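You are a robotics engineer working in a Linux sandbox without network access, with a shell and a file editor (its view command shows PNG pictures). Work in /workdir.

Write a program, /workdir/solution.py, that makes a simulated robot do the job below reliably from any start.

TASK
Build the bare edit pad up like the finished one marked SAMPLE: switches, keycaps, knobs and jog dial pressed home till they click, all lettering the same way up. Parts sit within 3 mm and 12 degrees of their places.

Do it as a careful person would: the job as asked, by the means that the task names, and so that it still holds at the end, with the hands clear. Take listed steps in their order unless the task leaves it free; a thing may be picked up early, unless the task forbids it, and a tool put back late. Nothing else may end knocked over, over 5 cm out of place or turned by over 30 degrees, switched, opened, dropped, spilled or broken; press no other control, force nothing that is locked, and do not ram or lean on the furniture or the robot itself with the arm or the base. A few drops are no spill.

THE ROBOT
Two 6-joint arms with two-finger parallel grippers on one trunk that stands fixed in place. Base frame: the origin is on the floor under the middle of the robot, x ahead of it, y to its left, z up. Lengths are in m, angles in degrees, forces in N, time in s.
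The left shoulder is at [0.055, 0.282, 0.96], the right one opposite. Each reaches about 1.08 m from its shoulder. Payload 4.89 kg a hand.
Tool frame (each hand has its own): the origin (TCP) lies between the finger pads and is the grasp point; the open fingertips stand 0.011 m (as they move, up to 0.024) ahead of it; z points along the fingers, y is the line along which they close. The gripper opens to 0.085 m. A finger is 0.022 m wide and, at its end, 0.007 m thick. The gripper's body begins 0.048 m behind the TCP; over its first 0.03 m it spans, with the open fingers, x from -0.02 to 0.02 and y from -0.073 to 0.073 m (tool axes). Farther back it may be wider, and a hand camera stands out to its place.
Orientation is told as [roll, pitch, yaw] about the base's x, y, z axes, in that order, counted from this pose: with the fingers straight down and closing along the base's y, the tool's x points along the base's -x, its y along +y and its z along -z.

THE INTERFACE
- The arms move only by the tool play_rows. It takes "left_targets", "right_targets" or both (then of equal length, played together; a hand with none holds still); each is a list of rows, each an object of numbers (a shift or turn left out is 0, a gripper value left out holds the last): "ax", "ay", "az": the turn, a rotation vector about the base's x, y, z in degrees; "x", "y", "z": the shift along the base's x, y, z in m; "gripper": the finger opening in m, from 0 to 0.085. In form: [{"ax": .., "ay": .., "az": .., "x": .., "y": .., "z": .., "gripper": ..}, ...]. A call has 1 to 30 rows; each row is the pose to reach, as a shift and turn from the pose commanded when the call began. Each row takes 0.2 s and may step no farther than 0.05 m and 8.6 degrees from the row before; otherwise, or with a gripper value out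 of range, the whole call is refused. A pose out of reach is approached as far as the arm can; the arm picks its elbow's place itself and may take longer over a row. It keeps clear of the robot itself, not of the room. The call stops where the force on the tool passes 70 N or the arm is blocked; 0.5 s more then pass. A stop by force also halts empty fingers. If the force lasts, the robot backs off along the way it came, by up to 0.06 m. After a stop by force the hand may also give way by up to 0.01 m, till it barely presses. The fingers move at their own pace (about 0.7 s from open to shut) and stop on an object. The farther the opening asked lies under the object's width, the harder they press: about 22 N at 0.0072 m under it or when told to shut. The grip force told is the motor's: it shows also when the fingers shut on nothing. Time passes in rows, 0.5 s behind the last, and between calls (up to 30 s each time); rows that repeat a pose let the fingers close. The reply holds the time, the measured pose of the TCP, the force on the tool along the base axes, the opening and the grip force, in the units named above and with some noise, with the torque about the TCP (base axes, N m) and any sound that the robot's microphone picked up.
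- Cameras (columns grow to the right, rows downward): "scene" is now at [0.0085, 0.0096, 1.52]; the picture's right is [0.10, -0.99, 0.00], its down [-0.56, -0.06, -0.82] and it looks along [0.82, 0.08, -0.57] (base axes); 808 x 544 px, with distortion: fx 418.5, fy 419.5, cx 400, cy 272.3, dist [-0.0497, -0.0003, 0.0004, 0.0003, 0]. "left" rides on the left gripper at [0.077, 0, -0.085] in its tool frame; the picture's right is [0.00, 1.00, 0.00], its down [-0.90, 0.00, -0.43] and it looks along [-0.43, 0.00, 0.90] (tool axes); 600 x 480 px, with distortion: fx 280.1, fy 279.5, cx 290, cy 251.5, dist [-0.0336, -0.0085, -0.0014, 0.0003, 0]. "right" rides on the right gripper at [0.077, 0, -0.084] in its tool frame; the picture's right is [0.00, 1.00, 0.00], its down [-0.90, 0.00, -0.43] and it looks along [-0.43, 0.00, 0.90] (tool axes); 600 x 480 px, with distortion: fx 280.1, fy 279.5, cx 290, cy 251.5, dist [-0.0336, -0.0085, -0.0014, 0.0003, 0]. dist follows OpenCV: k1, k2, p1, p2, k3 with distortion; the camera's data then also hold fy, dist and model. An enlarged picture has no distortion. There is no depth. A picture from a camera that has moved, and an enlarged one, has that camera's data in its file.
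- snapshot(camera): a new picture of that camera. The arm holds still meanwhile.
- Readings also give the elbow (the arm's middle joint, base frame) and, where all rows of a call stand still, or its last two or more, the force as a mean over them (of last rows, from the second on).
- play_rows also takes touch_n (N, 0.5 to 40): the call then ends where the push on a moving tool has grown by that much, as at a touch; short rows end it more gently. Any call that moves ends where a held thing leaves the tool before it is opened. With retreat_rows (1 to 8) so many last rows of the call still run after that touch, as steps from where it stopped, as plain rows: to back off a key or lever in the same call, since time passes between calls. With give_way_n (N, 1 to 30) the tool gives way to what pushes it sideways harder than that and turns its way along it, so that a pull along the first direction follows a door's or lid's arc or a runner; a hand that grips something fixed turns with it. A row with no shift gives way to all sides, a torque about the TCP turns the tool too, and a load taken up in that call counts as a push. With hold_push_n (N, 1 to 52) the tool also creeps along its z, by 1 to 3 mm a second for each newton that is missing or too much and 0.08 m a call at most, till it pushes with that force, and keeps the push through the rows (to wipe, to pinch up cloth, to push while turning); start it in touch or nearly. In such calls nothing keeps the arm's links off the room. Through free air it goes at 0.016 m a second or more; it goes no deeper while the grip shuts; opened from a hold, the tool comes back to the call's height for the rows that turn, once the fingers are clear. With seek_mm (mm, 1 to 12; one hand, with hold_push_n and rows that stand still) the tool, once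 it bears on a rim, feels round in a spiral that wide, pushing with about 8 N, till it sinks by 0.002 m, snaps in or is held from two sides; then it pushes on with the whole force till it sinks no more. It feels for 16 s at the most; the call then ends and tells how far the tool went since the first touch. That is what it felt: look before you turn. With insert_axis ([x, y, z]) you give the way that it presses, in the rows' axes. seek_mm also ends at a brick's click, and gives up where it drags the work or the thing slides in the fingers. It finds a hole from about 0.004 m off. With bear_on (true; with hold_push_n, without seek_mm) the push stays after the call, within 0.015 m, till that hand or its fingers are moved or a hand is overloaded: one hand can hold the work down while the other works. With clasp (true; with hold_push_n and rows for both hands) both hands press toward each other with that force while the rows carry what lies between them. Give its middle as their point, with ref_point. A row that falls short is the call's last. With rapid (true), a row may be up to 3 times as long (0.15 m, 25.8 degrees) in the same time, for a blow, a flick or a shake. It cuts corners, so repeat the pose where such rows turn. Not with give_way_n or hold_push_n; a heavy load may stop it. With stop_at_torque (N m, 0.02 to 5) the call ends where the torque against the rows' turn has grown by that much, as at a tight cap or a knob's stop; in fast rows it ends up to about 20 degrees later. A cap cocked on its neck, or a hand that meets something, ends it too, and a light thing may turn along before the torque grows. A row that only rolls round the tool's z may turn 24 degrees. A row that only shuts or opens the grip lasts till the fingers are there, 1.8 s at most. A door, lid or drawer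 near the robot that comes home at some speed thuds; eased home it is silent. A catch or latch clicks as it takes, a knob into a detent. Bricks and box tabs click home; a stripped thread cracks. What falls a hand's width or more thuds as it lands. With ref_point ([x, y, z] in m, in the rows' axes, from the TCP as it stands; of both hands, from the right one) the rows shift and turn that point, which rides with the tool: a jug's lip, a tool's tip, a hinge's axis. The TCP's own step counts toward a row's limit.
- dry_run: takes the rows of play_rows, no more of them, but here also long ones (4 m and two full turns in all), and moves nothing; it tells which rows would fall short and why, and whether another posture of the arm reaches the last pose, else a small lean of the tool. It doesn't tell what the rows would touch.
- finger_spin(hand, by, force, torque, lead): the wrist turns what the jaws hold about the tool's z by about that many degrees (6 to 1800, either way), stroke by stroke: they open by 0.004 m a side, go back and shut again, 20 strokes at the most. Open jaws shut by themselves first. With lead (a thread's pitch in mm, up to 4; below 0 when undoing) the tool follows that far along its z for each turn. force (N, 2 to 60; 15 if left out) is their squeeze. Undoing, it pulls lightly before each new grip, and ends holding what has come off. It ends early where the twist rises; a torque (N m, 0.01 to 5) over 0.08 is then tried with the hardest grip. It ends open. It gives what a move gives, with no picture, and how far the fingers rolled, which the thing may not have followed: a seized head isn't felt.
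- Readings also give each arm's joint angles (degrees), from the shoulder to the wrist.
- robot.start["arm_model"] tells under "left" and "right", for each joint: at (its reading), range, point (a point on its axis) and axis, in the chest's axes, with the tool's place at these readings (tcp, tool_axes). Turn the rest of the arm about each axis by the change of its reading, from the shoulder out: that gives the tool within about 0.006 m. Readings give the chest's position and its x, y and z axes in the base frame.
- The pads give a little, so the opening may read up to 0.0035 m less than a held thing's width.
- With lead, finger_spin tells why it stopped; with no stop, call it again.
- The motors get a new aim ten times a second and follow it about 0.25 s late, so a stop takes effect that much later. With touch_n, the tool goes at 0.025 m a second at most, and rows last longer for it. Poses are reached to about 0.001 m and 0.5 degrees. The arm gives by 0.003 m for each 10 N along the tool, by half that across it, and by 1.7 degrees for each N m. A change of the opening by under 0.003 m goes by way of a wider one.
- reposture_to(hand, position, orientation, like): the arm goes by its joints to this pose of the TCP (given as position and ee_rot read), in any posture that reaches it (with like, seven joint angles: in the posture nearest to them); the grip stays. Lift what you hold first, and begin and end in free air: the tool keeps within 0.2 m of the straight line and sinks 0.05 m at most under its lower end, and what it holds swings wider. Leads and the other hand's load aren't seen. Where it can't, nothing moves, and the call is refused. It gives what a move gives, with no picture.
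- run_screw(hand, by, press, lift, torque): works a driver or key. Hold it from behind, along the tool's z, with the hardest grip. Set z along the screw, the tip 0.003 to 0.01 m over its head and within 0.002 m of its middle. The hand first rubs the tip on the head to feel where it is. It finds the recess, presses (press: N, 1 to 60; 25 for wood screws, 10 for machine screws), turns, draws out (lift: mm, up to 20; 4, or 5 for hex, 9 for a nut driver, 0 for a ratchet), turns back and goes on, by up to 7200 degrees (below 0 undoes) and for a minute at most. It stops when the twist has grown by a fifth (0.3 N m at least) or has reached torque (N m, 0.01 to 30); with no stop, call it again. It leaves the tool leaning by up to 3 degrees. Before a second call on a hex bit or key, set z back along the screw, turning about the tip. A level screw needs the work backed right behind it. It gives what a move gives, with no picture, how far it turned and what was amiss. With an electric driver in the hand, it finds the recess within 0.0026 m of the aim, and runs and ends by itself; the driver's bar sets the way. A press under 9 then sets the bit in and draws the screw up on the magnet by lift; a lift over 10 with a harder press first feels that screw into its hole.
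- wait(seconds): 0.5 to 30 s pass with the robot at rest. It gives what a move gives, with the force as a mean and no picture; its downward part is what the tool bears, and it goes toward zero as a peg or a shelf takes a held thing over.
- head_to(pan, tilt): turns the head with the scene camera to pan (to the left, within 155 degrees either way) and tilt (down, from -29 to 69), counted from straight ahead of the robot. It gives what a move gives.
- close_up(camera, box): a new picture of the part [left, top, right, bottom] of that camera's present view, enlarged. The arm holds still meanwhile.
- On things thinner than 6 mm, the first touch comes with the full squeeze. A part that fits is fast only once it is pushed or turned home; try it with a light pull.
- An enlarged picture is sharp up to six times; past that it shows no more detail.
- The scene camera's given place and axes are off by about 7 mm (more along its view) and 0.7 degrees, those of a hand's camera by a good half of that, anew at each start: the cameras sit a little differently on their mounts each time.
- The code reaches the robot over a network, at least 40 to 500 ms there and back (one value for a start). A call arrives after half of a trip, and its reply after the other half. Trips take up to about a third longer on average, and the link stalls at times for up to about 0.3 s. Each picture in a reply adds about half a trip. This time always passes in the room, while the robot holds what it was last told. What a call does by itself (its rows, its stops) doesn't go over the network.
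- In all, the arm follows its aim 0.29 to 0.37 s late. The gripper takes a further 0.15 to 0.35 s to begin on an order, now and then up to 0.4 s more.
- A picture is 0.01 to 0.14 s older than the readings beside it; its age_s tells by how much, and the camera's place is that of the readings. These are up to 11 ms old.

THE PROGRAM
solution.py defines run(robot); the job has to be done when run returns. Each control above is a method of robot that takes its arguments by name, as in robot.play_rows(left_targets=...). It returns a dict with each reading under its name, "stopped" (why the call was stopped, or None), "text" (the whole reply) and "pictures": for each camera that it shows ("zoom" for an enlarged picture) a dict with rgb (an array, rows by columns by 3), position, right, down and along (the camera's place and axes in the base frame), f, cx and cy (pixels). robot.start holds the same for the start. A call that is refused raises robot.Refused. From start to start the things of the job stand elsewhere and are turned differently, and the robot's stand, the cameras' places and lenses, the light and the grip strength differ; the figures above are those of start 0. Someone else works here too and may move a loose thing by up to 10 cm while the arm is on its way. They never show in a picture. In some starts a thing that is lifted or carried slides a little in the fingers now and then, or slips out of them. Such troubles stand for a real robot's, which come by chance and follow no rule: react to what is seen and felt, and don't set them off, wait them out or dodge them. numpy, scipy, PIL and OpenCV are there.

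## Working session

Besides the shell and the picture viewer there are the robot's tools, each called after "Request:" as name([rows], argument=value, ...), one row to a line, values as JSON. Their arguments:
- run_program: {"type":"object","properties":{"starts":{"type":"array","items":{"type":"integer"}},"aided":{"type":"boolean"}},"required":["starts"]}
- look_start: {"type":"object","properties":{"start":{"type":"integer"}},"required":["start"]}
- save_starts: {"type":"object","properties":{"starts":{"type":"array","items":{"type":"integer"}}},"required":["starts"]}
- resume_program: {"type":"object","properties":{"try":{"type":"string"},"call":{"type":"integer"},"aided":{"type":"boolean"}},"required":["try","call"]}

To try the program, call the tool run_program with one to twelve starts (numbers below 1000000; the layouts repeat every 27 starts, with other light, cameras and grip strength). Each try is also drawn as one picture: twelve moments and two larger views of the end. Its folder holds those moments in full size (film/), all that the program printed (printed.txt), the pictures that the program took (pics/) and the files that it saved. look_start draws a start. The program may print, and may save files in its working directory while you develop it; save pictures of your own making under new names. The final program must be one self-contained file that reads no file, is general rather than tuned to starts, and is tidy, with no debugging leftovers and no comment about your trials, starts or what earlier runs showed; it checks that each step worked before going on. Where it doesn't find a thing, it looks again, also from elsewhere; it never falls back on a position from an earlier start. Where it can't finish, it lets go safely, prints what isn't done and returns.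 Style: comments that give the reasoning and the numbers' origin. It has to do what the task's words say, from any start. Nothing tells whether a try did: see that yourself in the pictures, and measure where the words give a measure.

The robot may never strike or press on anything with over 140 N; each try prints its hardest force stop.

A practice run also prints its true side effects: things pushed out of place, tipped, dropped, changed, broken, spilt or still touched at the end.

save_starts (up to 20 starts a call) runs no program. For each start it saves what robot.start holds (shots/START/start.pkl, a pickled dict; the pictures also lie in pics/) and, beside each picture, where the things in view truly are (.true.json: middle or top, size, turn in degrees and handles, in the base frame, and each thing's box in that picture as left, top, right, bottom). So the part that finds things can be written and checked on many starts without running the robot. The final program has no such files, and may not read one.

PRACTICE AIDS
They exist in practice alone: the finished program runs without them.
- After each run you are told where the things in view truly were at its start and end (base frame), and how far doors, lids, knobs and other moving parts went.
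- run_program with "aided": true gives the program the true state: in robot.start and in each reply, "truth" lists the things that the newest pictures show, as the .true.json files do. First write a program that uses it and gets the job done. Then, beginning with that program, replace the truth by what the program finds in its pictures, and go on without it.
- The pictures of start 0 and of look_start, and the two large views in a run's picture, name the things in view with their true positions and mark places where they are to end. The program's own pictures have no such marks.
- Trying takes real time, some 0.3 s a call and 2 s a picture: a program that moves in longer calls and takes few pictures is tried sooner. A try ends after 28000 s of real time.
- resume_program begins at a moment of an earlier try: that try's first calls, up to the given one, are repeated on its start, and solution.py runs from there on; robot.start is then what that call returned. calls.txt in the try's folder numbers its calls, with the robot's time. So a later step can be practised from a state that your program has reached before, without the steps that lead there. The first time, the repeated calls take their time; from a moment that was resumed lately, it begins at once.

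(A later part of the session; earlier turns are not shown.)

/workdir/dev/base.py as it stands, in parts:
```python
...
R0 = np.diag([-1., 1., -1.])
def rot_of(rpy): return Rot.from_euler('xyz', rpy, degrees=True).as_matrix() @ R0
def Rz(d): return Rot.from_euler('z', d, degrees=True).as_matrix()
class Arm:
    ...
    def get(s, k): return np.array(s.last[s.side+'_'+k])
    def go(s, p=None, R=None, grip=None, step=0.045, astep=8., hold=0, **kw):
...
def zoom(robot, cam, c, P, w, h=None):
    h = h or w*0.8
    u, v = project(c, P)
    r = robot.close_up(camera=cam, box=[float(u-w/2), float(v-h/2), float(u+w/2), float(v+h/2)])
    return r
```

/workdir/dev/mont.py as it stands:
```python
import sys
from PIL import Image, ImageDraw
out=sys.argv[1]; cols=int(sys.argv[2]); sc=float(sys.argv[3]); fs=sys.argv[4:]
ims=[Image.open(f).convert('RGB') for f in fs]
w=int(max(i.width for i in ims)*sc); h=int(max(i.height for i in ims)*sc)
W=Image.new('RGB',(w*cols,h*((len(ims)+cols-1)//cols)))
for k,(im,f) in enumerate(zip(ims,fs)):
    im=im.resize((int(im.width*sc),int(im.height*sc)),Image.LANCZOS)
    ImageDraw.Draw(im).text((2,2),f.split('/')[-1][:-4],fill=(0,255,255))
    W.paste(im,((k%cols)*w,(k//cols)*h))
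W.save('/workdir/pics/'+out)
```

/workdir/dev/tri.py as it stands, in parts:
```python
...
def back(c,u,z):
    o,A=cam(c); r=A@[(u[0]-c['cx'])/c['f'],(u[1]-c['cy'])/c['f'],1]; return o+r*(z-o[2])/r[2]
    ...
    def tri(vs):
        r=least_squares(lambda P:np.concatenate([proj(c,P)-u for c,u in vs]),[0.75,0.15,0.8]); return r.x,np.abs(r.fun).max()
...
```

```bash
cd /workdir; cat > dev/exp.py <<'EOF'
BIAS=np.array([0.00017,0.00065,-0.00053]); TIP=0.0236
KNOWN=('clock','left_','right_','chest','head','left joints','right joints')
def extra(r): return ' | '.join(l for l in r['text'].split('\n') if not l.startswith(KNOWN))[:200]
def pos(A): return A.get('position')+BIAS
def line(A,tag,ref=np.zeros(3)):
    print(tag, ((pos(A)-ref)*1000).round(1), 'F', A.get('force'), 'M', A.get('moment'), 'gap', A.get('finger_gap'), A.get('finger_force'), 't', A.last['clock'], extra(A.last))
def settle(A,p,R=None,tol=0.0004,**kw):
    A.go(p,R,**kw)
    for i in range(6):
        e=p-pos(A)
        if np.abs(e).max()<tol: break
        A.go(A.p+e*0.7)
def inhand(robot,A):
    robot.close_up(camera=A.side, box=[215,260,365,380])
def pick(robot,A,c,yaw,tip,op,shut=0.0):
    settle(A,np.array([c[0],c[1],0.78+TIP+0.03]),Rz(yaw)@R0,grip=op,tol=.001)
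    settle(A,np.array([c[0],c[1],0.78+TIP+tip])); line(A,'down',np.array([c[0],c[1],0.78+TIP]))
    A.go(grip=shut); line(A,'shut',np.array([c[0],c[1],0.78+TIP]))
    A.go(A.p+[0,0,0.07]); line(A,'lift'); inhand(robot,A)
def padpt(robot,A,x,y,z):
    t=[t for t in robot.snapshot(camera=A.side)['truth'] if 'pad' in t['name']][0]; print(t)
    return np.array([*t['centre'][:2],0.804])+Rz(t['yaw'])@[x,y,z], t['yaw']+90
def push(robot,A,ref,step,fmax):
    for i in range(40):
        A.go(A.p-[0,0,step]); line(A,f' push {(A.p[2]-ref[2])*1000:.1f}',ref)
        if A.get('force')[2]>fmax: break
    inhand(robot,A)
def near(A,p):
    for t in A.last['truth']:
        if np.linalg.norm(np.array(t['centre'][:2])-p[:2])<0.02 or 'pad' in t['name']: print('   ',t)
EOF
cat dev/base.py dev/exp.py > solution.py; cat >> solution.py <<'EOF'
def run(robot):
    L = Arm(robot, 'left')
    pick(robot,L,[0.684,0.2314],16,0.0058,0.03)
    L.go([0.78,0.2,0.88],R0)
    ref,yaw=padpt(robot,L,-0.0745,-0.02,TIP)
    settle(L,ref+[0,0,0.009],Rz(yaw)@R0); line(L,'hover',ref); inhand(robot,L)
    push(robot,L,ref,0.0015,30)
    L.go(grip=0.026); line(L,'open',ref); L.go(L.p+[0,0,0.06]); robot.snapshot(camera='left'); near(L,ref)
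    pick(robot,L,[0.679,0.133],-25,0.002,0.03)
    L.go([0.78,0.2,0.88],Rz(90)@R0)
    ref,yaw=padpt(robot,L,-0.0745,-0.02,TIP)
    settle(L,ref+[0,0,0.016],Rz(yaw+90)@R0); line(L,'hover',ref); inhand(robot,L)
    push(robot,L,ref,0.0015,30)
    L.go(grip=0.026); line(L,'open',ref); L.go(L.p+[0,0,0.06]); robot.snapshot(camera='left'); near(L,ref)
EOF
```

```text
(no output)
```

Request:
run_program(starts=[0], aided=true)

```text
start 0: the program ran to its end; ended at 85 s after 80 calls; force stops 0; side effects: none; picture: runs/006_start0/film.png
truly, at the start (base frame, m): bare edit pad middle [0.795, 0.15, 0.798], turned -90.0 degrees; key switch middle [0.829, 0.489, 0.787], turned -5.0 degrees; rec keycap middle [0.679, 0.133, 0.786], turned 155.0 degrees; key switch middle [0.835, 0.379, 0.787], turned 89.0 degrees; play keycap middle [0.693, -0.094, 0.786], turned 108.0 degrees; key switch middle [0.699, 0.108, 0.787], turned 127.0 degrees; stop keycap middle [0.762, -0.159, 0.786], turned 39.0 degrees; key switch middle [0.684, 0.231, 0.787], turned -164.0 degrees; loop keycap middle [0.706, -0.017, 0.786], turned -3.0 degrees; key switch middle [0.865, 0.505, 0.787], turned -91.0 degrees; undo keycap middle [0.897, 0.077, 0.786], turned -148.0 degrees; key switch middle [0.834, 0.44, 0.787], turned -120.0 degrees; mark keycap middle [0.882, 0.121, 0.786], turned -71.0 degrees; key switch middle [0.698, 0.038, 0.787], turned -173.0 degrees; solo keycap middle [0.669, -0.046, 0.786], turned 162.0 degrees; key switch middle [0.68, 0.176, 0.787], turned 45.0 degrees
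truly, at the end (base frame, m): bare edit pad middle [0.795, 0.15, 0.798], turned -90.0 degrees; key switch middle [0.829, 0.489, 0.787], turned -5.0 degrees; rec keycap middle [0.775, 0.224, 0.817], turned -90.0 degrees; key switch middle [0.835, 0.379, 0.787], turned 89.0 degrees; play keycap middle [0.693, -0.094, 0.786], turned 108.0 degrees; key switch middle [0.699, 0.108, 0.787], turned 127.0 degrees; stop keycap middle [0.762, -0.159, 0.786], turned 39.0 degrees; key switch middle [0.775, 0.224, 0.807], turned 180.0 degrees; loop keycap middle [0.706, -0.017, 0.786], turned -3.0 degrees; key switch middle [0.865, 0.505, 0.787], turned -91.0 degrees; undo keycap middle [0.897, 0.077, 0.786], turned -148.0 degrees; key switch middle [0.834, 0.44, 0.787], turned -120.0 degrees; mark keycap middle [0.882, 0.121, 0.786], turned -71.0 degrees; key switch middle [0.698, 0.038, 0.787], turned -173.0 degrees; solo keycap middle [0.669, -0.046, 0.786], turned 162.0 degrees; key switch middle [0.68, 0.176, 0.787], turned 45.0 degrees
799, 0.814]}
down [-0.3  0.   2. ] F [ 0.3  0.  -0.9] M [-0.04  0.01  0.  ] gap 0.0296 0.1 t 49.4 
shut [-0.3  0.   2.3] F [-0.3  0.2  0.2] M [ 0.   -0.01 -0.04] gap 0.0183 21.8 t 50.8 
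lift [679.1 134.2 874.6] F [ 0.4  0.3 -0.8] M [-0.02  0.01 -0.01] gap 0.0183 21.6 t 52.0 
{'name': 'bare edit pad', 'centre': [0.795, 0.15, 0.798], 'size': [0.19, 0.1, 0.036], 'yaw': -90.0, 'tilt': 0, 'foot_top_z': [0.78, 0.816]}
hover [ 0.5  0.3 16.7] F [-0.3 -0.4 -0.2] M [ 0.03  0.   -0.02] gap 0.0183 21.4 t 63.9 
 push 16.0 [ 0.4 -0.6 15. ] F [-0.1 -0.1  0.3] M [-0.07  0.   -0.01] gap 0.0183 22.0 t 65.2 
 push 14.5 [-0.6 -0.2 13.7] F [ 0.7 -0.3  0.2] M [0.02 0.   0.02] gap 0.0183 21.5 t 66.3 
 push 13.0 [-0.5 -0.5 11.9] F [ 0.4 -0.4  0.2] M [-0.02 -0.03  0.02] gap 0.0183 21.9 t 67.3 
 push 11.5 [ 0.5 -0.6 10.4] F [ 0.3 -1.  -0.5] M [-0.06 -0.01 -0.03] gap 0.0183 21.8 t 68.3 
 push 10.0 [ 0.4 -0.7 10.1] F [0.7 1.1 1.9] M [-0.01 -0.03  0.02] gap 0.0183 21.7 t 69.4 
 push 8.5 [ 0.1 -0.6  9.2] F [-0.4 -2.2  5.3] M [-0.02  0.02  0.04] gap 0.0176 21.8 t 70.6 heard: snap
 push 7.0 [-0.  -0.6  9.2] F [ 2.5 -2.2  5.2] M [-0.06 -0.03  0.01] gap 0.0176 21.6 t 71.7 
 push 5.5 [-0.  -0.6  9.1] F [ 1.1 -2.2  9.1] M [0.   0.01 0.02] gap 0.0176 22.2 t 72.7 
 push 4.0 [-0.  -0.6  9.1] F [ 1.  -2.7 12. ] M [-0.01  0.01  0.02] gap 0.0176 21.3 t 73.8 
 push 2.5 [ 0.1 -0.7  9.1] F [-3.6  0.2 16.6] M [0.02 0.14 0.  ] gap 0.0176 21.4 t 74.9 
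 push 1.0 [ 0.1 -0.6  9.1] F [-4.8 -1.5 19.4] M [-0.01  0.14  0.03] gap 0.0176 22.5 t 75.9 
 push -0.5 [ 0.1 -0.6  9.1] F [-4.6 -0.9 22. ] M [-0.04  0.17  0.  ] gap 0.0176 21.5 t 77.0 
 push -2.0 [ 0.1 -0.6  9.1] F [-4.8 -1.1 24.1] M [-0.06  0.2   0.02] gap 0.0176 21.9 t 78.0 
 push -3.5 [ 0.2 -0.7  9. ] F [-7.5 -1.5 28.1] M [0.01 0.23 0.04] gap 0.0176 21.6 t 79.0 
 push -5.0 [ 0.3 -0.6  9. ] F [-8.2 -1.1 30. ] M [0.   0.18 0.01] gap 0.0176 21.8 t 80.0 
 push -6.5 [ 0.3 -0.5  8.9] F [-6.9 -2.2 32.5] M [-0.04  0.19  0.02] gap 0.0176 22.0 t 81.1 
open [ 0.3 -0.4  8.9] F [ 0.4 -0.1  0.4] M [-0.04  0.   -0.02] gap 0.026 0.1 t 83.6 
    {'name': 'bare edit pad', 'centre': [0.795, 0.15, 0.798], 'size': [0.19, 0.1, 0.036], 'yaw': -90.0, 'tilt': 0, 'foot_top_z': [0.78, 0.816]}
    {'name': 'rec keycap', 'centre': [0.775, 0.224, 0.817], 'size': [0.018, 0.018, 0.012], 'yaw': -90.0, 'tilt': 0, 'foot_top_z': [0.811, 0.822]}
    {'name': 'key switch', 'centre': [0.775, 0.224, 0.807], 'size': [0.016, 0.016, 0.015], 'yaw': 180.0, 'tilt': 0, 'foot_top_z': [0.799, 0.814]}
```

```bash
cd /workdir; D=$(ls -d runs/* | tail -1); head -40 $D/printed.txt; cd $D/pics; python3 /workdir/dev/mont.py a.png 4 0.7 $(ls *.png | grep -v ^000)
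```

```text
down [-0.1 -0.8  5.4] F [ 0.8 -0.3 -0.2] M [-0.01 -0.01  0.02] gap 0.0298 0.1 t 10.3 
shut [-0.  -0.8  5.4] F [-0.5  0.7  1. ] M [0.02 0.04 0.02] gap 0.0156 21.9 t 11.7 
lift [682.1 230.2 880.7] F [-0.1 -0.1  0.2] M [-0.01  0.04  0.01] gap 0.0156 21.9 t 12.9 
{'name': 'bare edit pad', 'centre': [0.795, 0.15, 0.798], 'size': [0.19, 0.1, 0.036], 'yaw': -90.0, 'tilt': 0, 'foot_top_z': [0.78, 0.816]}
hover [-0.5 -0.   9. ] F [0.7 0.1 0.8] M [-0.02  0.01  0.  ] gap 0.0156 22.2 t 22.4 
 push 7.6 [-0.3  0.1  7.3] F [0.2 0.7 0.1] M [ 0.   -0.04 -0.02] gap 0.0156 22.0 t 23.7 
 push 6.1 [-0.4 -0.   6. ] F [ 0.8 -0.6  0.7] M [-0.01  0.   -0.02] gap 0.0156 21.5 t 24.7 
 push 4.6 [-0.3 -1.   3.9] F [ 0.5  0.2 -0.3] M [0.03 0.03 0.03] gap 0.0156 21.6 t 25.8 
 push 3.1 [-0.5 -0.1  3.2] F [-0.3  0.   0.3] M [ 0.04 -0.03 -0.03] gap 0.0156 21.7 t 26.8 
 push 1.6 [-0.3 -0.3  2.2] F [0.1 3.4 0.2] M [0.09 0.01 0.01] gap 0.0156 21.9 t 27.9 
 push 0.1 [-0.4  0.2  0.6] F [-0.6  3.3  3.1] M [ 0.05  0.05 -0.03] gap 0.0156 22.1 t 28.9 heard: snap
 push -1.4 [-0.4  0.2  0.6] F [-1.2  1.7  4.5] M [ 0.04  0.05 -0.01] gap 0.0156 21.9 t 29.9 
 push -2.9 [-0.4  0.2  0.6] F [-2.1  1.5  8.3] M [ 0.02  0.06 -0.01] gap 0.0156 21.3 t 31.0 
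 push -4.4 [-0.4  0.2  0.6] F [-3.1  1.9  9.8] M [0.   0.09 0.  ] gap 0.0156 22.1 t 32.1 
 push -5.9 [-0.4  0.2  0.6] F [-3.1  1.9 14.2] M [0.02 0.12 0.02] gap 0.0156 22.0 t 33.2 
 push -7.4 [-0.4  0.1  0.6] F [-5.3  3.5 17.1] M [0.08 0.11 0.03] gap 0.0156 22.1 t 34.2 
 push -8.9 [-0.4  0.2  0.6] F [-5.2  2.7 19.1] M [0.02 0.11 0.  ] gap 0.0156 22.1 t 35.2 
 push -10.4 [-0.3  0.2  0.4] F [-7.3  2.3 21.5] M [0.04 0.08 0.  ] gap 0.0156 21.7 t 36.3 
 push -11.9 [-0.3  0.2  0.1] F [-6.4  2.8 25.7] M [0.09 0.2  0.03] gap 0.0156 21.8 t 37.4 
 push -13.4 [-0.1  0.1 -0. ] F [-7.8  6.3 28.5] M [ 0.14  0.24 -0.03] gap 0.0156 21.5 t 38.4 
 push -14.9 [-0.1  0.1 -0. ] F [-7.6  2.1 30.7] M [0.17 0.31 0.04] gap 0.0156 21.3 t 39.5 
open [-0.1  0.1 -0. ] F [-0.3  0.5  0. ] M [-0.02 -0.01 -0.03] gap 0.0257 0.0 t 42.0 
    {'name': 'bare edit pad', 'centre': [0.795, 0.15, 0.798], 'size': [0.19, 0.1, 0.036], 'yaw': -90.0, 'tilt': 0, 'foot_top_z': [0.78, 0.816]}
    {'name': 'key switch', 'centre': [0.775, 0.224, 0.807], 'size': [0.016, 0.016, 0.015], 'yaw': 180.0, 'tilt': 0, 'foot_top_z': [0.799, 0.814]}
down [-0.3  0.   2. ] F [ 0.3  0.  -0.9] M [-0.04  0.01  0.  ] gap 0.0296 0.1 t 49.4 
shut [-0.3  0.   2.3] F [-0.3  0.2  0.2] M [ 0.   -0.01 -0.04] gap 0.0183 21.8 t 50.8 
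lift [679.1 134.2 874.6] F [ 0.4  0.3 -0.8] M [-0.02  0.01 -0.01] gap 0.0183 21.6 t 52.0 
{'name': 'bare edit pad', 'centre': [0.795, 0.15, 0.798], 'size': [0.19, 0.1, 0.036], 'yaw': -90.0, 'tilt': 0, 'foot_top_z': [0.78, 0.816]}
hover [ 0.5  0.3 16.7] F [-0.3 -0.4 -0.2] M [ 0.03  0.   -0.02] gap 0.0183 21.4 t 63.9 
 push 16.0 [ 0.4 -0.6 15. ] F [-0.1 -0.1  0.3] M [-0.07  0.   -0.01] gap 0.0183 22.0 t 65.2 
 push 14.5 [-0.6 -0.2 13.7] F [ 0.7 -0.3  0.2] M [0.02 0.   0.02] gap 0.0183 21.5 t 66.3 
 push 13.0 [-0.5 -0.5 11.9] F [ 0.4 -0.4  0.2] M [-0.02 -0.03  0.02] gap 0.0183 21.9 t 67.3 
 push 11.5 [ 0.5 -0.6 10.4] F [ 0.3 -1.  -0.5] M [-0.06 -0.01 -0.03] gap 0.0183 21.8 t 68.3 
 push 10.0 [ 0.4 -0.7 10.1] F [0.7 1.1 1.9] M [-0.01 -0.03  0.02] gap 0.0183 21.7 t 69.4 
 push 8.5 [ 0.1 -0.6  9.2] F [-0.4 -2.2  5.3] M [-0.02  0.02  0.04] gap 0.0176 21.8 t 70.6 heard: snap
 push 7.0 [-0.  -0.6  9.2] F [ 2.5 -2.2  5.2] M [-0.06 -0.03  0.01] gap 0.0176 21.6 t 71.7 
 push 5.5 [-0.  -0.6  9.1] F [ 1.1 -2.2  9.1] M [0.   0.01 0.02] gap 0.0176 22.2 t 72.7 
 push 4.0 [-0.  -0.6  9.1] F [ 1.  -2.7 12. ] M [-0.01  0.01  0.02] gap 0.0176 21.3 t 73.8 
 push 2.5 [ 0.1 -0.7  9.1] F [-3.6  0.2 16.6] M [0.02 0.14 0.  ] gap 0.0176 21.4 t 74.9 
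 push 1.0 [ 0.1 -0.6  9.1] F [-4.8 -1.5 19.4] M [-0.01  0.14  0.03] gap 0.0176 22.5 t 75.9 
```

View /workdir/pics/a.png

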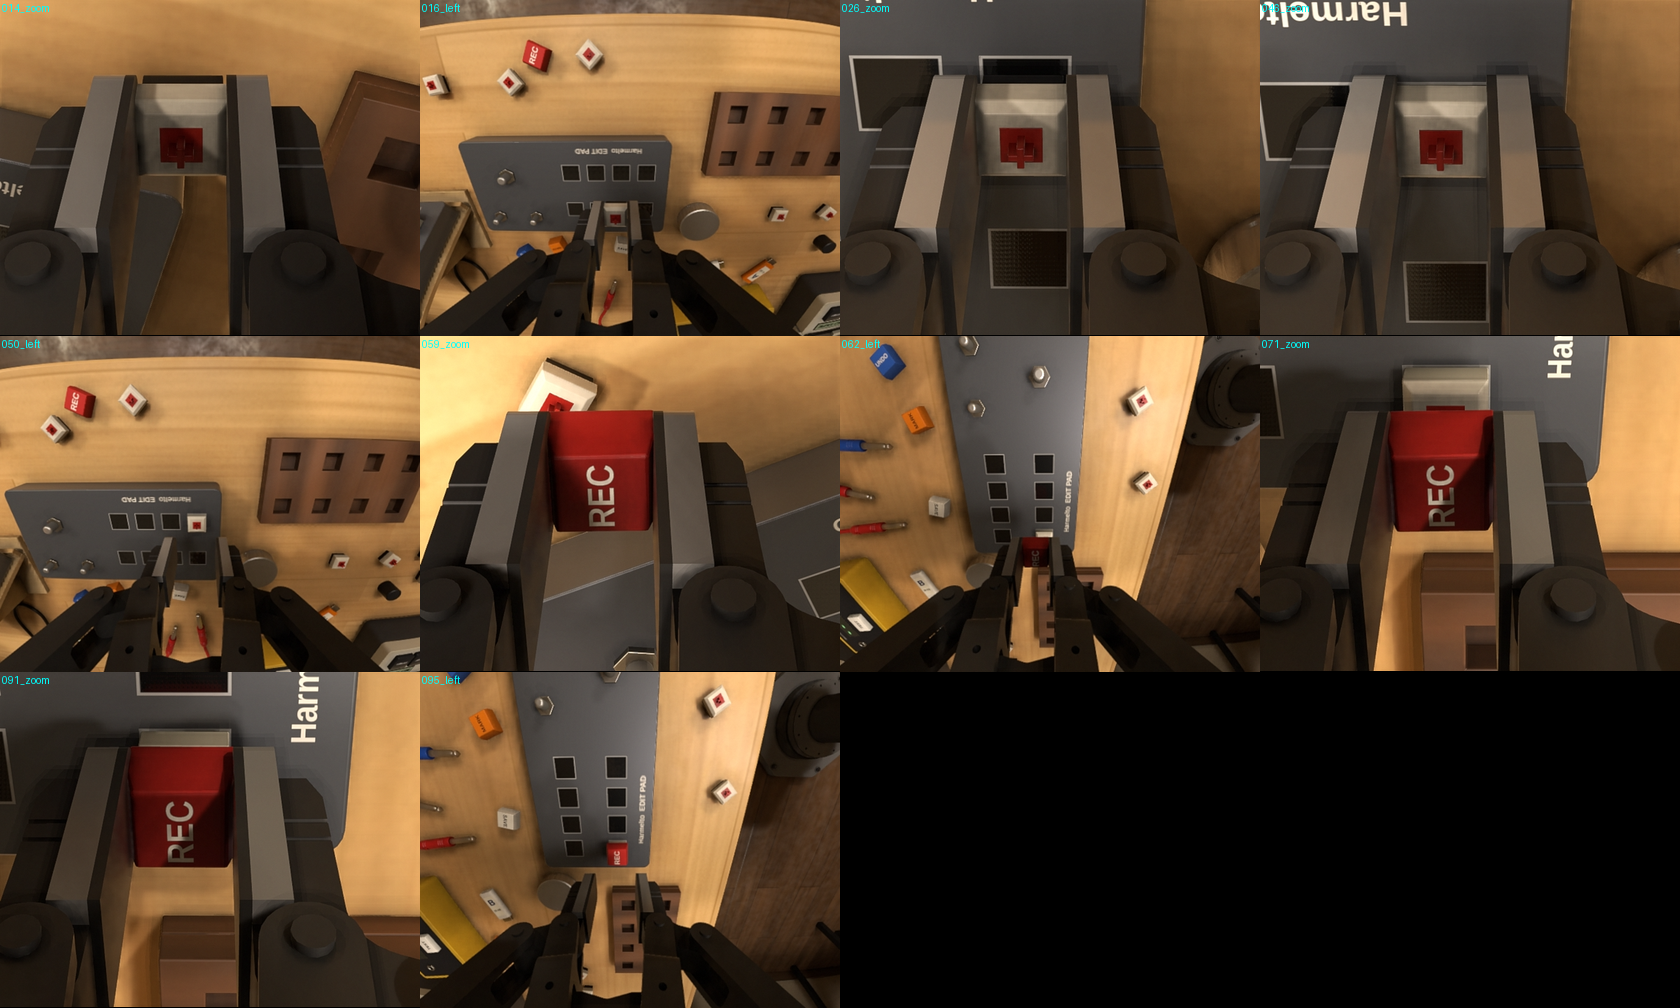

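```bash
cd /workdir; cat > dev/t.py <<'EOF'
import json
exec(open('dev/tri.py').read().split("if __name__")[0])
def load(f):
    c={k:np.array(v) if isinstance(v,list) else v for k,v in json.load(open(f+'.json')).items()}; c['rgb']=cv2.imread(f+'.png')[...,::-1]; return c
c=load('runs/003_start0/pics/015_zoom')
def circ(c,pts,z):
    P=np.array([back(c,u,z)[:2] for u in pts]); r=least_squares(lambda x:np.linalg.norm(P-x[:2],axis=1)-x[2],[*P.mean(0),.02]); return r.x.round(4),abs(r.fun).max().round(5)
print('bottom',circ(c,[(165,136),(60,169),(270,175),(20,215),(315,225)],.78))
for z in (.79,.793,.796): print(z,circ(c,[(150,187),(20,243),(290,235),(349,350),(280,475)],z))
c=load('runs/003_start0/pics/018_left'); c2=load('runs/003_start0/pics/021_left')
for z in (.792,.795,.798): print(z,back(c,(301,273),z),back(c,(190.5,390),z), back(c,(301,247),.78), back(c,(284.5,272),z),back(c,(317.5,272),z))
EOF
python3 dev/t.py
```

```text
bottom (array([0.8431, 0.2876, 0.0204]), np.float64(0.00018))
0.79 (array([0.8472, 0.288 , 0.0224]), np.float64(0.00017))
0.793 (array([0.8453, 0.2885, 0.022 ]), np.float64(0.00017))
0.796 (array([0.8434, 0.2889, 0.0215]), np.float64(0.00016))
0.792 [0.78434718 0.54283317 0.792     ] [0.88329063 0.46287285 0.792     ] [0.77322832 0.54304036 0.78      ] [0.78367548 0.53325207 0.792     ] [0.78368432 0.55238901 0.792     ]
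0.795 [0.78262082 0.5427231  0.795     ] [0.87946686 0.46445779 0.795     ] [0.77322832 0.54304036 0.78      ] [0.78196336 0.53334511 0.795     ] [0.78197201 0.55207638 0.795     ]
0.798 [0.78089446 0.54261304 0.798     ] [0.87564309 0.46604273 0.798     ] [0.77322832 0.54304036 0.78      ] [0.78025124 0.53343814 0.798     ] [0.7802597  0.55176375 0.798     ]
```

```bash
cd /workdir; cat dev/base.py dev/exp.py > solution.py; cat >> solution.py <<'EOF'
LOG=[]
def shot(robot, A, P, w, tag):
    Rt = rot_of(A.get('ee_rot')); p = A.get('position')
    c = dict(position=p+Rt@[0.077,0,-0.085], right=Rt@[0,1,0], down=Rt@[-0.902,0,-0.431], along=Rt@[-0.431,0,0.902], f=280.1, fy=279.5, cx=290, cy=251.5, dist=[-0.0336,-0.0085,-0.0014,0.0003])
    z = zoom(robot, A.side, c, P, w)
    LOG.append(dict(tag=tag, pic=z['pictures']['zoom']))
def press(robot,A,ref,depth,n=12):
    A.last=robot.play_rows(**{A.side+'_targets':[{'z':-0.002*i} for i in range(1,int(depth/0.002)+1)]},touch_n=n); line(A,'press',ref)
    A.p=A.get('position').astype(float); inhand(robot,A)
def run(robot):
    L = Arm(robot, 'left')
    for name, Q, w in (('knob', [0.7825, 0.5428, 0.788],100), ('dial', [0.844,0.2885,0.787],160)):
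        Q = np.array(Q)
        for yaw, tilt in [(0,-40),(-90,-40),(90,25),(0,0)]:
            Rt = Rz(yaw) @ Rot.from_euler('y', tilt, degrees=True).as_matrix() @ R0
            L.go(Q - Rt[:,2]*0.08, Rt, grip=0.06)
            shot(robot, L, Q, w, name)
    pickle.dump(LOG, open('log.pkl','wb'))
    for c,op,s,off in (([0.844,0.2885],0.06,(0.054,-0.016),0),([0.7825,0.5428],0.035,(0.035,0.028),0)):
        pick(robot,L,c,0,0.003,op)
        L.go([0.78,0.12,0.88],R0)
        ref,yaw=padpt(robot,L,*s,TIP)
        settle(L,ref+[off,0,0.02],Rz(yaw)@R0); line(L,'hover',ref); inhand(robot,L)
        push(robot,L,ref,0.003,14)
        L.go(grip=op); line(L,'open',ref); L.go(L.p+[0,0,0.06]); robot.snapshot(camera='left'); near(L,ref)
    for c,y,s,off in (([0.835,0.379],-1,(-0.0745,-0.02),[.0015,0]),([0.834,0.44],-30,(-0.0285,-0.02),[0.003,0]),([0.68,0.176],45,(-0.0745,0.02),[0.0,0.0022])):
        L.go([*c,0.88]); pick(robot,L,c,y,0.006,0.03)
        L.go([0.78,0.2,0.88],R0)
        ref,yaw=padpt(robot,L,*s,TIP)
        settle(L,ref+[*off,0.01],Rz(yaw)@R0); line(L,'hover',ref)
        press(robot,L,ref,0.024)
        L.go(grip=0.026); line(L,'open',ref); L.go(L.p+[0,0,0.06]); robot.snapshot(camera='left'); near(L,ref)
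EOF
```

```text
(no output)
```

Request:
run_program(starts=[0], aided=true)

```text
start 0: the program ran to its end; ended at 189 s after 155 calls; force stops 0; side effects: none; picture: runs/007_start0/film.png
truly, at the start (base frame, m): bare edit pad middle [0.795, 0.15, 0.798], turned -90.0 degrees; key switch middle [0.829, 0.489, 0.787], turned -5.0 degrees; rec keycap middle [0.679, 0.133, 0.786], turned 155.0 degrees; key switch middle [0.835, 0.379, 0.787], turned 89.0 degrees; play keycap middle [0.693, -0.094, 0.786], turned 108.0 degrees; key switch middle [0.699, 0.108, 0.787], turned 127.0 degrees; stop keycap middle [0.762, -0.159, 0.786], turned 39.0 degrees; key switch middle [0.684, 0.231, 0.787], turned -164.0 degrees; loop keycap middle [0.706, -0.017, 0.786], turned -3.0 degrees; key switch middle [0.865, 0.505, 0.787], turned -91.0 degrees; undo keycap middle [0.897, 0.077, 0.786], turned -148.0 degrees; key switch middle [0.834, 0.44, 0.787], turned -120.0 degrees; mark keycap middle [0.882, 0.121, 0.786], turned -71.0 degrees; key switch middle [0.698, 0.038, 0.787], turned -173.0 degrees; solo keycap middle [0.669, -0.046, 0.786], turned 162.0 degrees; key switch middle [0.68, 0.176, 0.787], turned 45.0 degrees
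truly, at the end (base frame, m): bare edit pad middle [0.795, 0.15, 0.798], turned -91.0 degrees; key switch middle [0.83, 0.548, 0.787], turned -5.0 degrees; rec keycap middle [0.679, 0.133, 0.786], turned 155.0 degrees; key switch middle [0.776, 0.224, 0.807], turned 90.0 degrees; play keycap middle [0.693, -0.094, 0.786], turned 108.0 degrees; key switch middle [0.699, 0.108, 0.787], turned 127.0 degrees; stop keycap middle [0.762, -0.159, 0.786], turned 39.0 degrees; key switch middle [0.684, 0.231, 0.787], turned -164.0 degrees; loop keycap middle [0.706, -0.017, 0.786], turned -3.0 degrees; key switch middle [0.865, 0.505, 0.787], turned -91.0 degrees; undo keycap middle [0.897, 0.077, 0.786], turned -148.0 degrees; key switch middle [0.777, 0.178, 0.811], turned -91.0 degrees; mark keycap middle [0.882, 0.121, 0.786], turned -71.0 degrees; key switch middle [0.698, 0.038, 0.787], turned -173.0 degrees; solo keycap middle [0.669, -0.046, 0.786], turned 162.0 degrees; key switch middle [0.816, 0.223, 0.807], turned -1.0 degrees
 pad', 'centre': [0.795, 0.15, 0.798], 'size': [0.19, 0.1, 0.036], 'yaw': -91.0, 'tilt': 0, 'foot_top_z': [0.78, 0.816]}
    {'name': 'key switch', 'centre': [0.776, 0.224, 0.807], 'size': [0.016, 0.016, 0.015], 'yaw': 90.0, 'tilt': 0, 'foot_top_z': [0.799, 0.814]}
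down [-0.2 -0.   5.3] F [ 0.2 -0.7  0.1] M [-0.01 -0.01 -0.02] gap 0.0295 0.2 t 142.5 
shut [-0.2 -0.   5.5] F [-0.1  0.5 -0.1] M [0. 0. 0.] gap 0.0158 21.6 t 144.2 
lift [831.8 440.8 878.1] F [ 0.9  0.2 -0.9] M [-0.01 -0.01  0.01] gap 0.0158 21.4 t 145.4 
{'name': 'bare edit pad', 'centre': [0.795, 0.15, 0.798], 'size': [0.19, 0.1, 0.036], 'yaw': -91.0, 'tilt': 0, 'foot_top_z': [0.78, 0.816]}
hover [ 3.3 -0.5 10.5] F [ 0.4 -0.1 -0.1] M [ 0.    0.04 -0.02] gap 0.0158 22.1 t 155.6 
press [ 3.5 -0.6  5.5] F [0.2 0.4 0.6] M [-0.01 -0.03  0.01] gap 0.0158 22.3 t 157.7 stopped in row 7 (left hand): the force on the tool changed by as much as was asked; the commanded pose now lies on the row's line, as far along as the tool got
open [ 3.5 -0.6  5.4] F [0.6 0.1 0.1] M [ 0.03  0.   -0.01] gap 0.0254 0.0 t 159.5 
    {'name': 'bare edit pad', 'centre': [0.795, 0.15, 0.798], 'size': [0.19, 0.1, 0.036], 'yaw': -91.0, 'tilt': 0, 'foot_top_z': [0.78, 0.816]}
    {'name': 'key switch', 'centre': [0.777, 0.178, 0.811], 'size': [0.016, 0.016, 0.015], 'yaw': -91.0, 'tilt': 9, 'foot_top_z': [0.802, 0.819]}
down [-0.1  0.3  6.1] F [ 0.4 -0.6 -0.2] M [ 0.    0.   -0.01] gap 0.0295 0.1 t 170.8 
shut [-0.2 -0.8  6.1] F [0.  0.3 0.4] M [ 0.   -0.02 -0.01] gap 0.0154 22.0 t 172.2 
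lift [679.7 176.5 881.2] F [-0.4  0.1 -0.3] M [ 0.01 -0.01 -0.01] gap 0.0154 21.5 t 173.5 
{'name': 'bare edit pad', 'centre': [0.795, 0.15, 0.798], 'size': [0.19, 0.1, 0.036], 'yaw': -91.0, 'tilt': 0, 'foot_top_z': [0.78, 0.816]}
hover [-0.6  1.7  9.9] F [-1.  -0.1 -0.4] M [ 0.01 -0.01 -0.01] gap 0.0154 21.9 t 183.6 
press [-1.3 -0.1  1.6] F [-2.4 -2.8  1.9] M [-0.02  0.08  0.01] gap 0.0154 21.4 t 186.1 heard: snap | stopped in row 9 (left hand): the force on the tool changed by as much as was asked; the commanded pose now lies on the row's line, as far along as the tool got
open [0.5 2.3 1.5] F [ 0.5 -0.3 -0.3] M [ 0.    0.   -0.01] gap 0.0257 0.1 t 187.8 
    {'name': 'bare edit pad', 'centre': [0.795, 0.15, 0.798], 'size': [0.19, 0.1, 0.036], 'yaw': -91.0, 'tilt': 0, 'foot_top_z': [0.78, 0.816]}
    {'name': 'key switch', 'centre': [0.816, 0.223, 0.807], 'size': [0.016, 0.016, 0.015], 'yaw': -1.0, 'tilt': 0, 'foot_top_z': [0.799, 0.814]}
```

```bash
cd /workdir; D=$(ls -d runs/* | tail -1); head -42 $D/printed.txt | cut -c1-150; cd $D/pics; python3 /workdir/dev/mont.py a.png 6 0.5 $(ls *zoom.png | grep -v ^000)
```

```text
down [0.5 0.5 3.5] F [0.3 2.1 1.1] M [-0.03 -0.04 -0.01] gap 0.0601 0.1 t 40.5 
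shut [ 0.3 -0.4  3.4] F [-0.5  0.7 -0.2] M [0.01 0.   0.  ] gap 0.0441 21.3 t 42.5 
lift [841.7 289.2 876.2] F [ 0.8 -0.2 -0.5] M [-0.01  0.01  0.03] gap 0.0441 21.7 t 43.8 
{'name': 'bare edit pad', 'centre': [0.795, 0.15, 0.798], 'size': [0.19, 0.1, 0.036], 'yaw': -90.0, 'tilt': 0, 'foot_top_z': [0.78, 0.816]}
hover [ 0.2  0.1 19.8] F [ 0.1  0.7 -0.8] M [ 0.01  0.01 -0.01] gap 0.0441 21.6 t 48.1 
 push 18.5 [-0.   0.1 17.1] F [ 0.1 -0.3 -1.6] M [0.03 0.   0.02] gap 0.0441 21.7 t 49.4 
 push 15.5 [ 0.4  0.2 15.2] F [-0.6 -0.5 -0.7] M [ 0.    0.01 -0.03] gap 0.0441 21.5 t 50.4 
 push 12.5 [ 0.7  0.2 15. ] F [-0.8  0.   6.8] M [0.03 0.07 0.  ] gap 0.0441 21.5 t 51.5 
 push 9.5 [ 1.7  0.2 13.7] F [ 2.9 -1.9  7.2] M [-0.1   0.   -0.01] gap 0.0441 21.9 t 52.5 
 push 6.5 [ 0.3 -0.2 10.2] F [-1.6 -2.2  7.9] M [-0.02  0.03 -0.02] gap 0.0441 22.2 t 53.6 
 push 3.5 [ 0.4 -0.2  9.4] F [-3.2 -2.  11.6] M [-0.04  0.03  0.01] gap 0.0438 21.5 t 54.7 
 push 0.5 [ 0.2 -0.1  3. ] F [-3.2 -1.8  6.1] M [-0.08  0.01 -0.03] gap 0.0438 22.0 t 55.7 heard: snap
 push -2.5 [-0.  -0.2  2.8] F [-5.6 -1.1 12.3] M [-0.07  0.11 -0.02] gap 0.0438 21.5 t 56.7 
 push -5.5 [-0.1 -0.4  2. ] F [-1.5 -1.2 14.1] M [ 0.02  0.04 -0.08] gap 0.0438 21.8 t 57.8 
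open [-0.1 -0.4  2. ] F [-0.6  0.2 -0.4] M [0.01 0.   0.01] gap 0.0602 0.0 t 59.9 
    {'name': 'bare edit pad', 'centre': [0.795, 0.15, 0.798], 'size': [0.19, 0.1, 0.036], 'yaw': -90.0, 'tilt': 0, 'foot_top_z': [0.78, 0.816]}
down [0.2 0.1 3.4] F [ 0.5 -0.7  0.6] M [0.04 0.01 0.02] gap 0.0352 0.1 t 73.3 
shut [0.2 0.1 3.5] F [ 0.   0.1 -1. ] M [ 0.    0.   -0.01] gap 0.0189 22.1 t 75.0 
lift [781.1 541.4 878. ] F [ 0.  -0.2  0. ] M [-0.01  0.04 -0.01] gap 0.0189 21.2 t 76.2 
{'name': 'bare edit pad', 'centre': [0.795, 0.15, 0.798], 'size': [0.19, 0.1, 0.036], 'yaw': -90.0, 'tilt': 0, 'foot_top_z': [0.78, 0.816]}
hover [ 0.2 -0.5 19.3] F [-0.2 -1.1 -0.9] M [-0.02  0.    0.02] gap 0.0189 21.6 t 87.2 
 push 18.1 [ 0.4  0.6 16.9] F [0.4 0.1 0.3] M [ 0.02  0.   -0.02] gap 0.0189 21.8 t 88.5 
 push 15.1 [ 0.7 -0.5 14.6] F [2.1 0.2 1.4] M [ 0.02 -0.05 -0.01] gap 0.0189 21.8 t 89.5 
 push 12.1 [ 0.8 -0.6 11.3] F [ 2.4 -0.2  0.2] M [-0.01 -0.05  0.02] gap 0.0189 21.9 t 90.6 
 push 9.1 [ 0.9 -0.7  9.3] F [2.6 0.3 0.8] M [ 0.   -0.13  0.01] gap 0.0189 21.6 t 91.6 
 push 6.1 [ 0.9 -0.8  5.4] F [1.6 0.1 1.2] M [-0.01 -0.03  0.  ] gap 0.0189 22.1 t 92.7 heard: snap
 push 3.1 [ 0.9 -0.8  5.4] F [-0.3  0.1  5.9] M [0.02 0.04 0.  ] gap 0.0189 22.0 t 93.7 
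 push 0.1 [ 0.8 -0.7  5.4] F [ 1.2 -1.6  9.7] M [-0.03  0.    0.01] gap 0.0189 22.3 t 94.7 
 push -2.9 [ 1.  -0.6  4.4] F [-1.  -1.1 16.2] M [-0.04 -0.01 -0.02] gap 0.0189 21.5 t 95.7 
open [ 0.9 -0.6  4.4] F [ 0.6 -0.9 -0.8] M [-0.02 -0.03 -0.05] gap 0.0351 0.1 t 97.8 
    {'name': 'bare edit pad', 'centre': [0.795, 0.15, 0.798], 'size': [0.19, 0.1, 0.036], 'yaw': -90.0, 'tilt': 0, 'foot_top_z': [0.78, 0.816]}
down [-0.2 -0.   6.4] F [ 0.7  0.5 -0.5] M [ 0.01  0.01 -0.02] gap 0.0305 0.1 t 110.2 
shut [-0.2 -0.   6.4] F [ 0.2  1.1 -0.6] M [ 0.   -0.01  0.02] gap 0.0156 22.3 t 111.9 
lift [834.3 381.2 881.4] F [ 0.2  0.2 -0.2] M [-0.01  0.01 -0.02] gap 0.0156 22.0 t 113.2 
{'name': 'bare edit pad', 'centre': [0.795, 0.15, 0.798], 'size': [0.19, 0.1, 0.036], 'yaw': -90.0, 'tilt': 0, 'foot_top_z': [0.78, 0.816]}
hover [ 0.9 -0.5  9.9] F [ 0.5  0.  -0.9] M [-0.01  0.   -0.02] gap 0.0156 21.8 t 123.3 
press [-0.  -0.   1.6] F [-2.4  0.   0.7] M [ 0.01 -0.03  0.02] gap 0.0156 21.4 t 125.5 heard: snap | stopped in row 7 (left hand): the force on the t
open [ 2.  -0.7  1.7] F [ 0.3  0.2 -0.1] M [0.   0.01 0.  ] gap 0.0256 0.1 t 127.4 
    {'name': 'bare edit pad', 'centre': [0.795, 0.15, 0.798], 'size': [0.19, 0.1, 0.036], 'yaw': -91.0, 'tilt': 0, 'foot_top_z': [0.78, 0.816]}
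    {'name': 'key switch', 'centre': [0.776, 0.224, 0.807], 'size': [0.016, 0.016, 0.015], 'yaw': 90.0, 'tilt': 0, 'foot_top_z': [0.799, 0.814]}
down [-0.2 -0.   5.3] F [ 0.2 -0.7  0.1] M [-0.01 -0.01 -0.02] gap 0.0295 0.2 t 142.5 
shut [-0.2 -0.   5.5] F [-0.1  0.5 -0.1] M [0. 0. 0.] gap 0.0158 21.6 t 144.2 
```

View /workdir/pics/a.png

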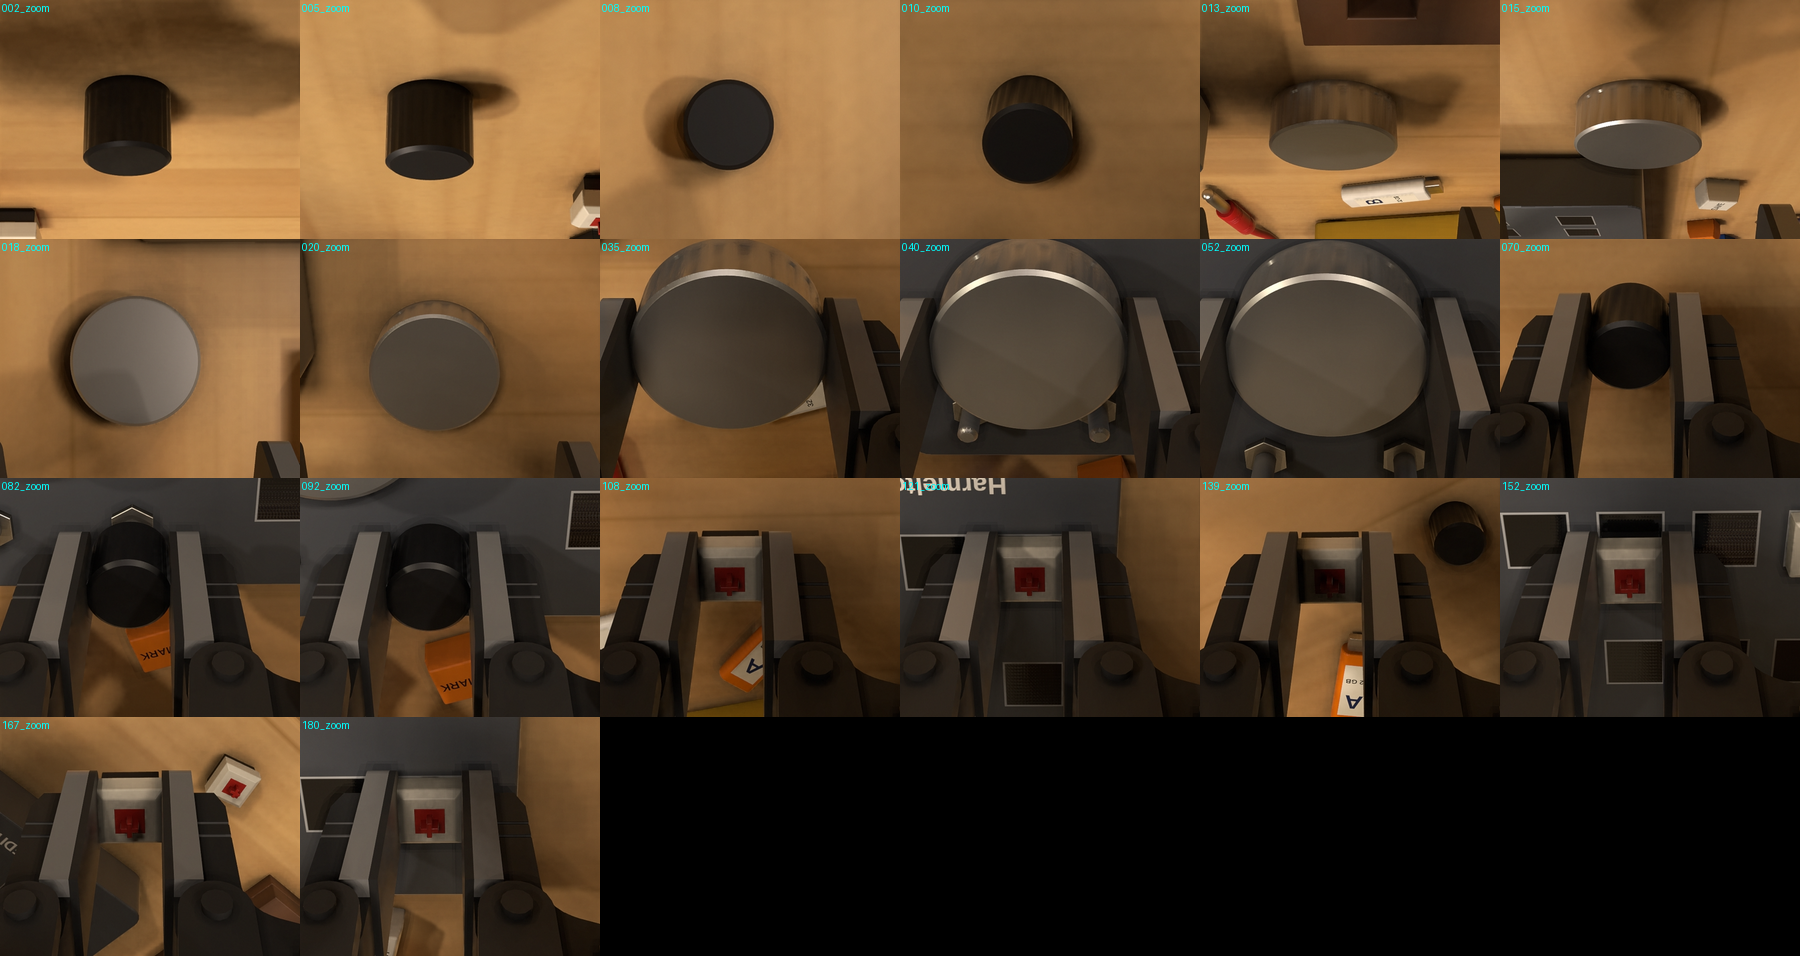

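```bash
cd /workdir; cat > dev/kin.py <<'EOF'
import numpy as np, cv2, pickle, time
from scipy.spatial.transform import Rotation
UP = np.array([0., 0., 1.])
DOWNWARD = np.diag([-1., 1., -1.])
def turn(v): return Rotation.from_rotvec(v, degrees=True).as_matrix()
def unit(v): return v/np.linalg.norm(v, axis=-1, keepdims=True)
def wrap(a): return (a+180) % 360-180
def tool_axes(yaw, lean=(0,0,0)): return turn(np.array(lean,float))@turn(UP*yaw)@DOWNWARD
def split(R):
    ax = np.cross(-UP, R[:,2]); s = np.linalg.norm(ax)
    lean = ax/max(s,1e-9)*np.degrees(np.arctan2(s,-R[2,2]))
    Y = turn(-lean)@R@DOWNWARD
    return np.degrees(np.arctan2(Y[1,0],Y[0,0])), lean
class Arm:
    def __init__(s, robot, side):
        s.r=robot; s.side=side; s.last=robot.start; s.sg=-1 if side=='left' else 1
        s.base=np.array(robot.start['chest position'])+robot.start['arm_model'][side]['point'][0]
        s.p=s.get('position'); s.R=s.rot()
    def get(s,k): return np.array(s.last[s.side+'_'+k],float)
    def rot(s): return Rotation.from_euler('xyz', s.get('ee_rot'), degrees=True).as_matrix()@DOWNWARD
    def ik(s,p,R):
        W=p-0.242*R[:,2]-s.base
        q=np.arctan2(W[1],W[0])-np.arcsin(s.sg*0.134/np.hypot(*W[:2]))
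        n=np.array([-np.sin(q),np.cos(q),0]); a=unit(np.cross(R[:,2],n))
        C=W-0.1*a-s.sg*0.134*n
        roll=np.degrees(np.arctan2(np.cross(a,R[:,0])@R[:,2],-a@R[:,0]))
        return np.linalg.norm(C),roll
    def ok(s,p,R):
        r,roll=s.ik(p,R); return r<0.81 and abs(roll)<170
    def go(s,p,R=None,grip=None,**kw):
        p=np.array(p,float); R=s.R if R is None else R
        ends=[]
        for pp,RR in ((s.p,s.R),(p,R)):
            y,l=split(RR); roll=s.ik(pp,RR)[1]; ends.append(np.r_[pp,l,roll+wrap(y-roll)])
        d=ends[1]-ends[0]
        n=max(1,int(np.ceil(max(np.linalg.norm(d[:3])/0.045,np.linalg.norm(d[3:])/7.5))))
        way=[(e[:3],tool_axes(e[6],e[3:6])) for e in np.linspace(*ends,n+1)[1:]]
        for k in range(0,n,30):
            rows=[dict(zip(('x','y','z','ax','ay','az'),map(float,np.r_[pp-s.p,Rotation.from_matrix(RR@s.R.T).as_rotvec(degrees=True)])),**({} if grip is None else {'gripper':grip})) for pp,RR in way[k:k+30]]
            s.last=s.r.play_rows(**{s.side+'_targets':rows},**kw); s.p,s.R=way[k:k+30][-1]
        e=np.linalg.norm(s.get('position')-p)
        if e>0.005 or s.last['stopped']: print('OFF',s.side,p,e,s.ik(p,R),s.get('joint angles'),s.last['stopped'])
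    def face(s,P,yaw,D,lean0=0,grip=None,side=0):
        out=unit((P-s.base)*[1,1,0])
        for t in range(lean0,60,2):
            R=tool_axes(yaw+np.degrees(np.arctan2(out[1],out[0])),np.cross(out,UP)*t+out*side)
            p=P-R[:,2]*D/abs(R[2,2])
            if s.ok(p,R): return s.go(p,R,grip)
        print('no pose')
    def zoom(s,P,w):
        R=s.rot(); q=R.T@(P-s.get('position'))-[0.077,0,-0.0847]
        z=q@[-.431,0,.902]; u=290+280*q[1]/z; v=251.5+280*(q@[-.902,0,-.431])/z
        w=max(100,w*280/z)
        return s.r.close_up(camera=s.side,box=[float(x) for x in (max(0,u-w/2),max(0,v-.4*w),min(600,u+w/2),min(480,v+.4*w))])
def proj(c,P):
    d=P-c['position']; z=d@c['along']; return c['cx']+c['f']*(d@c['right'])/z, c['cy']+c['f']*(d@c['down'])/z, c['f']/z
EOF
cat dev/kin.py > solution.py; cat >> solution.py <<'EOF'
def run(robot):
    t0=time.time()
    L=Arm(robot,'left'); R=Arm(robot,'right'); LOG=[]
    pad=[t for t in robot.start['truth'] if 'pad' in t['name']][0]; P=np.array(pad['centre']); P[2]=0.804
    def log(tag,r,A=None):
        LOG.append(dict(tag=tag,pic=list(r['pictures'].values())[0],truth=r['truth'],side=A.side if A else 'scene',tcp=A and (A.get('position'),A.rot(),A.get('joint angles'),A.ik(A.p,A.R))))
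    L.go([0.42,0.56,1.02]); R.go([0.42,-0.56,1.02])
    robot.head_to(pan=float(np.degrees(np.arctan2(P[1],P[0]))),tilt=41)
    r=robot.snapshot(camera='scene'); c=r['pictures']['scene']; log('scene',r)
    for dy in (0.36,0.12,-0.14,-0.38):
        u,v,s=proj(c,P+[0,dy,0]); w=0.44*s
        log('sz',robot.close_up(camera='scene',box=[float(x) for x in (u-w/2,v-w/3,u+w/2,v+w/3)]))
    K=P+turn(UP*pad['yaw'])@[-0.04,0,0]
    for A,dys in ((R,(-0.12,-0.28,-0.42)),(L,(0.0,0.18,0.36))):
        for yaw,D,l0,sd in ((0,0.2,0,0),(-100,0.12,0,0),(0,0.12,30,0),(100,0.12,0,0)):
            A.face(K,yaw,D,l0,side=sd); log('cal',A.zoom(K,0.15),A)
        for dy in dys:
            A.face(P+[0,dy,0],0,0.17); log('wide',robot.snapshot(camera=A.side),A)
        if A is R: A.go([0.42,-0.56,1.02],tool_axes(0))
    pickle.dump(LOG,open('log.pkl','wb')); print(time.time()-t0)
EOF
```

```text
(no output)
```

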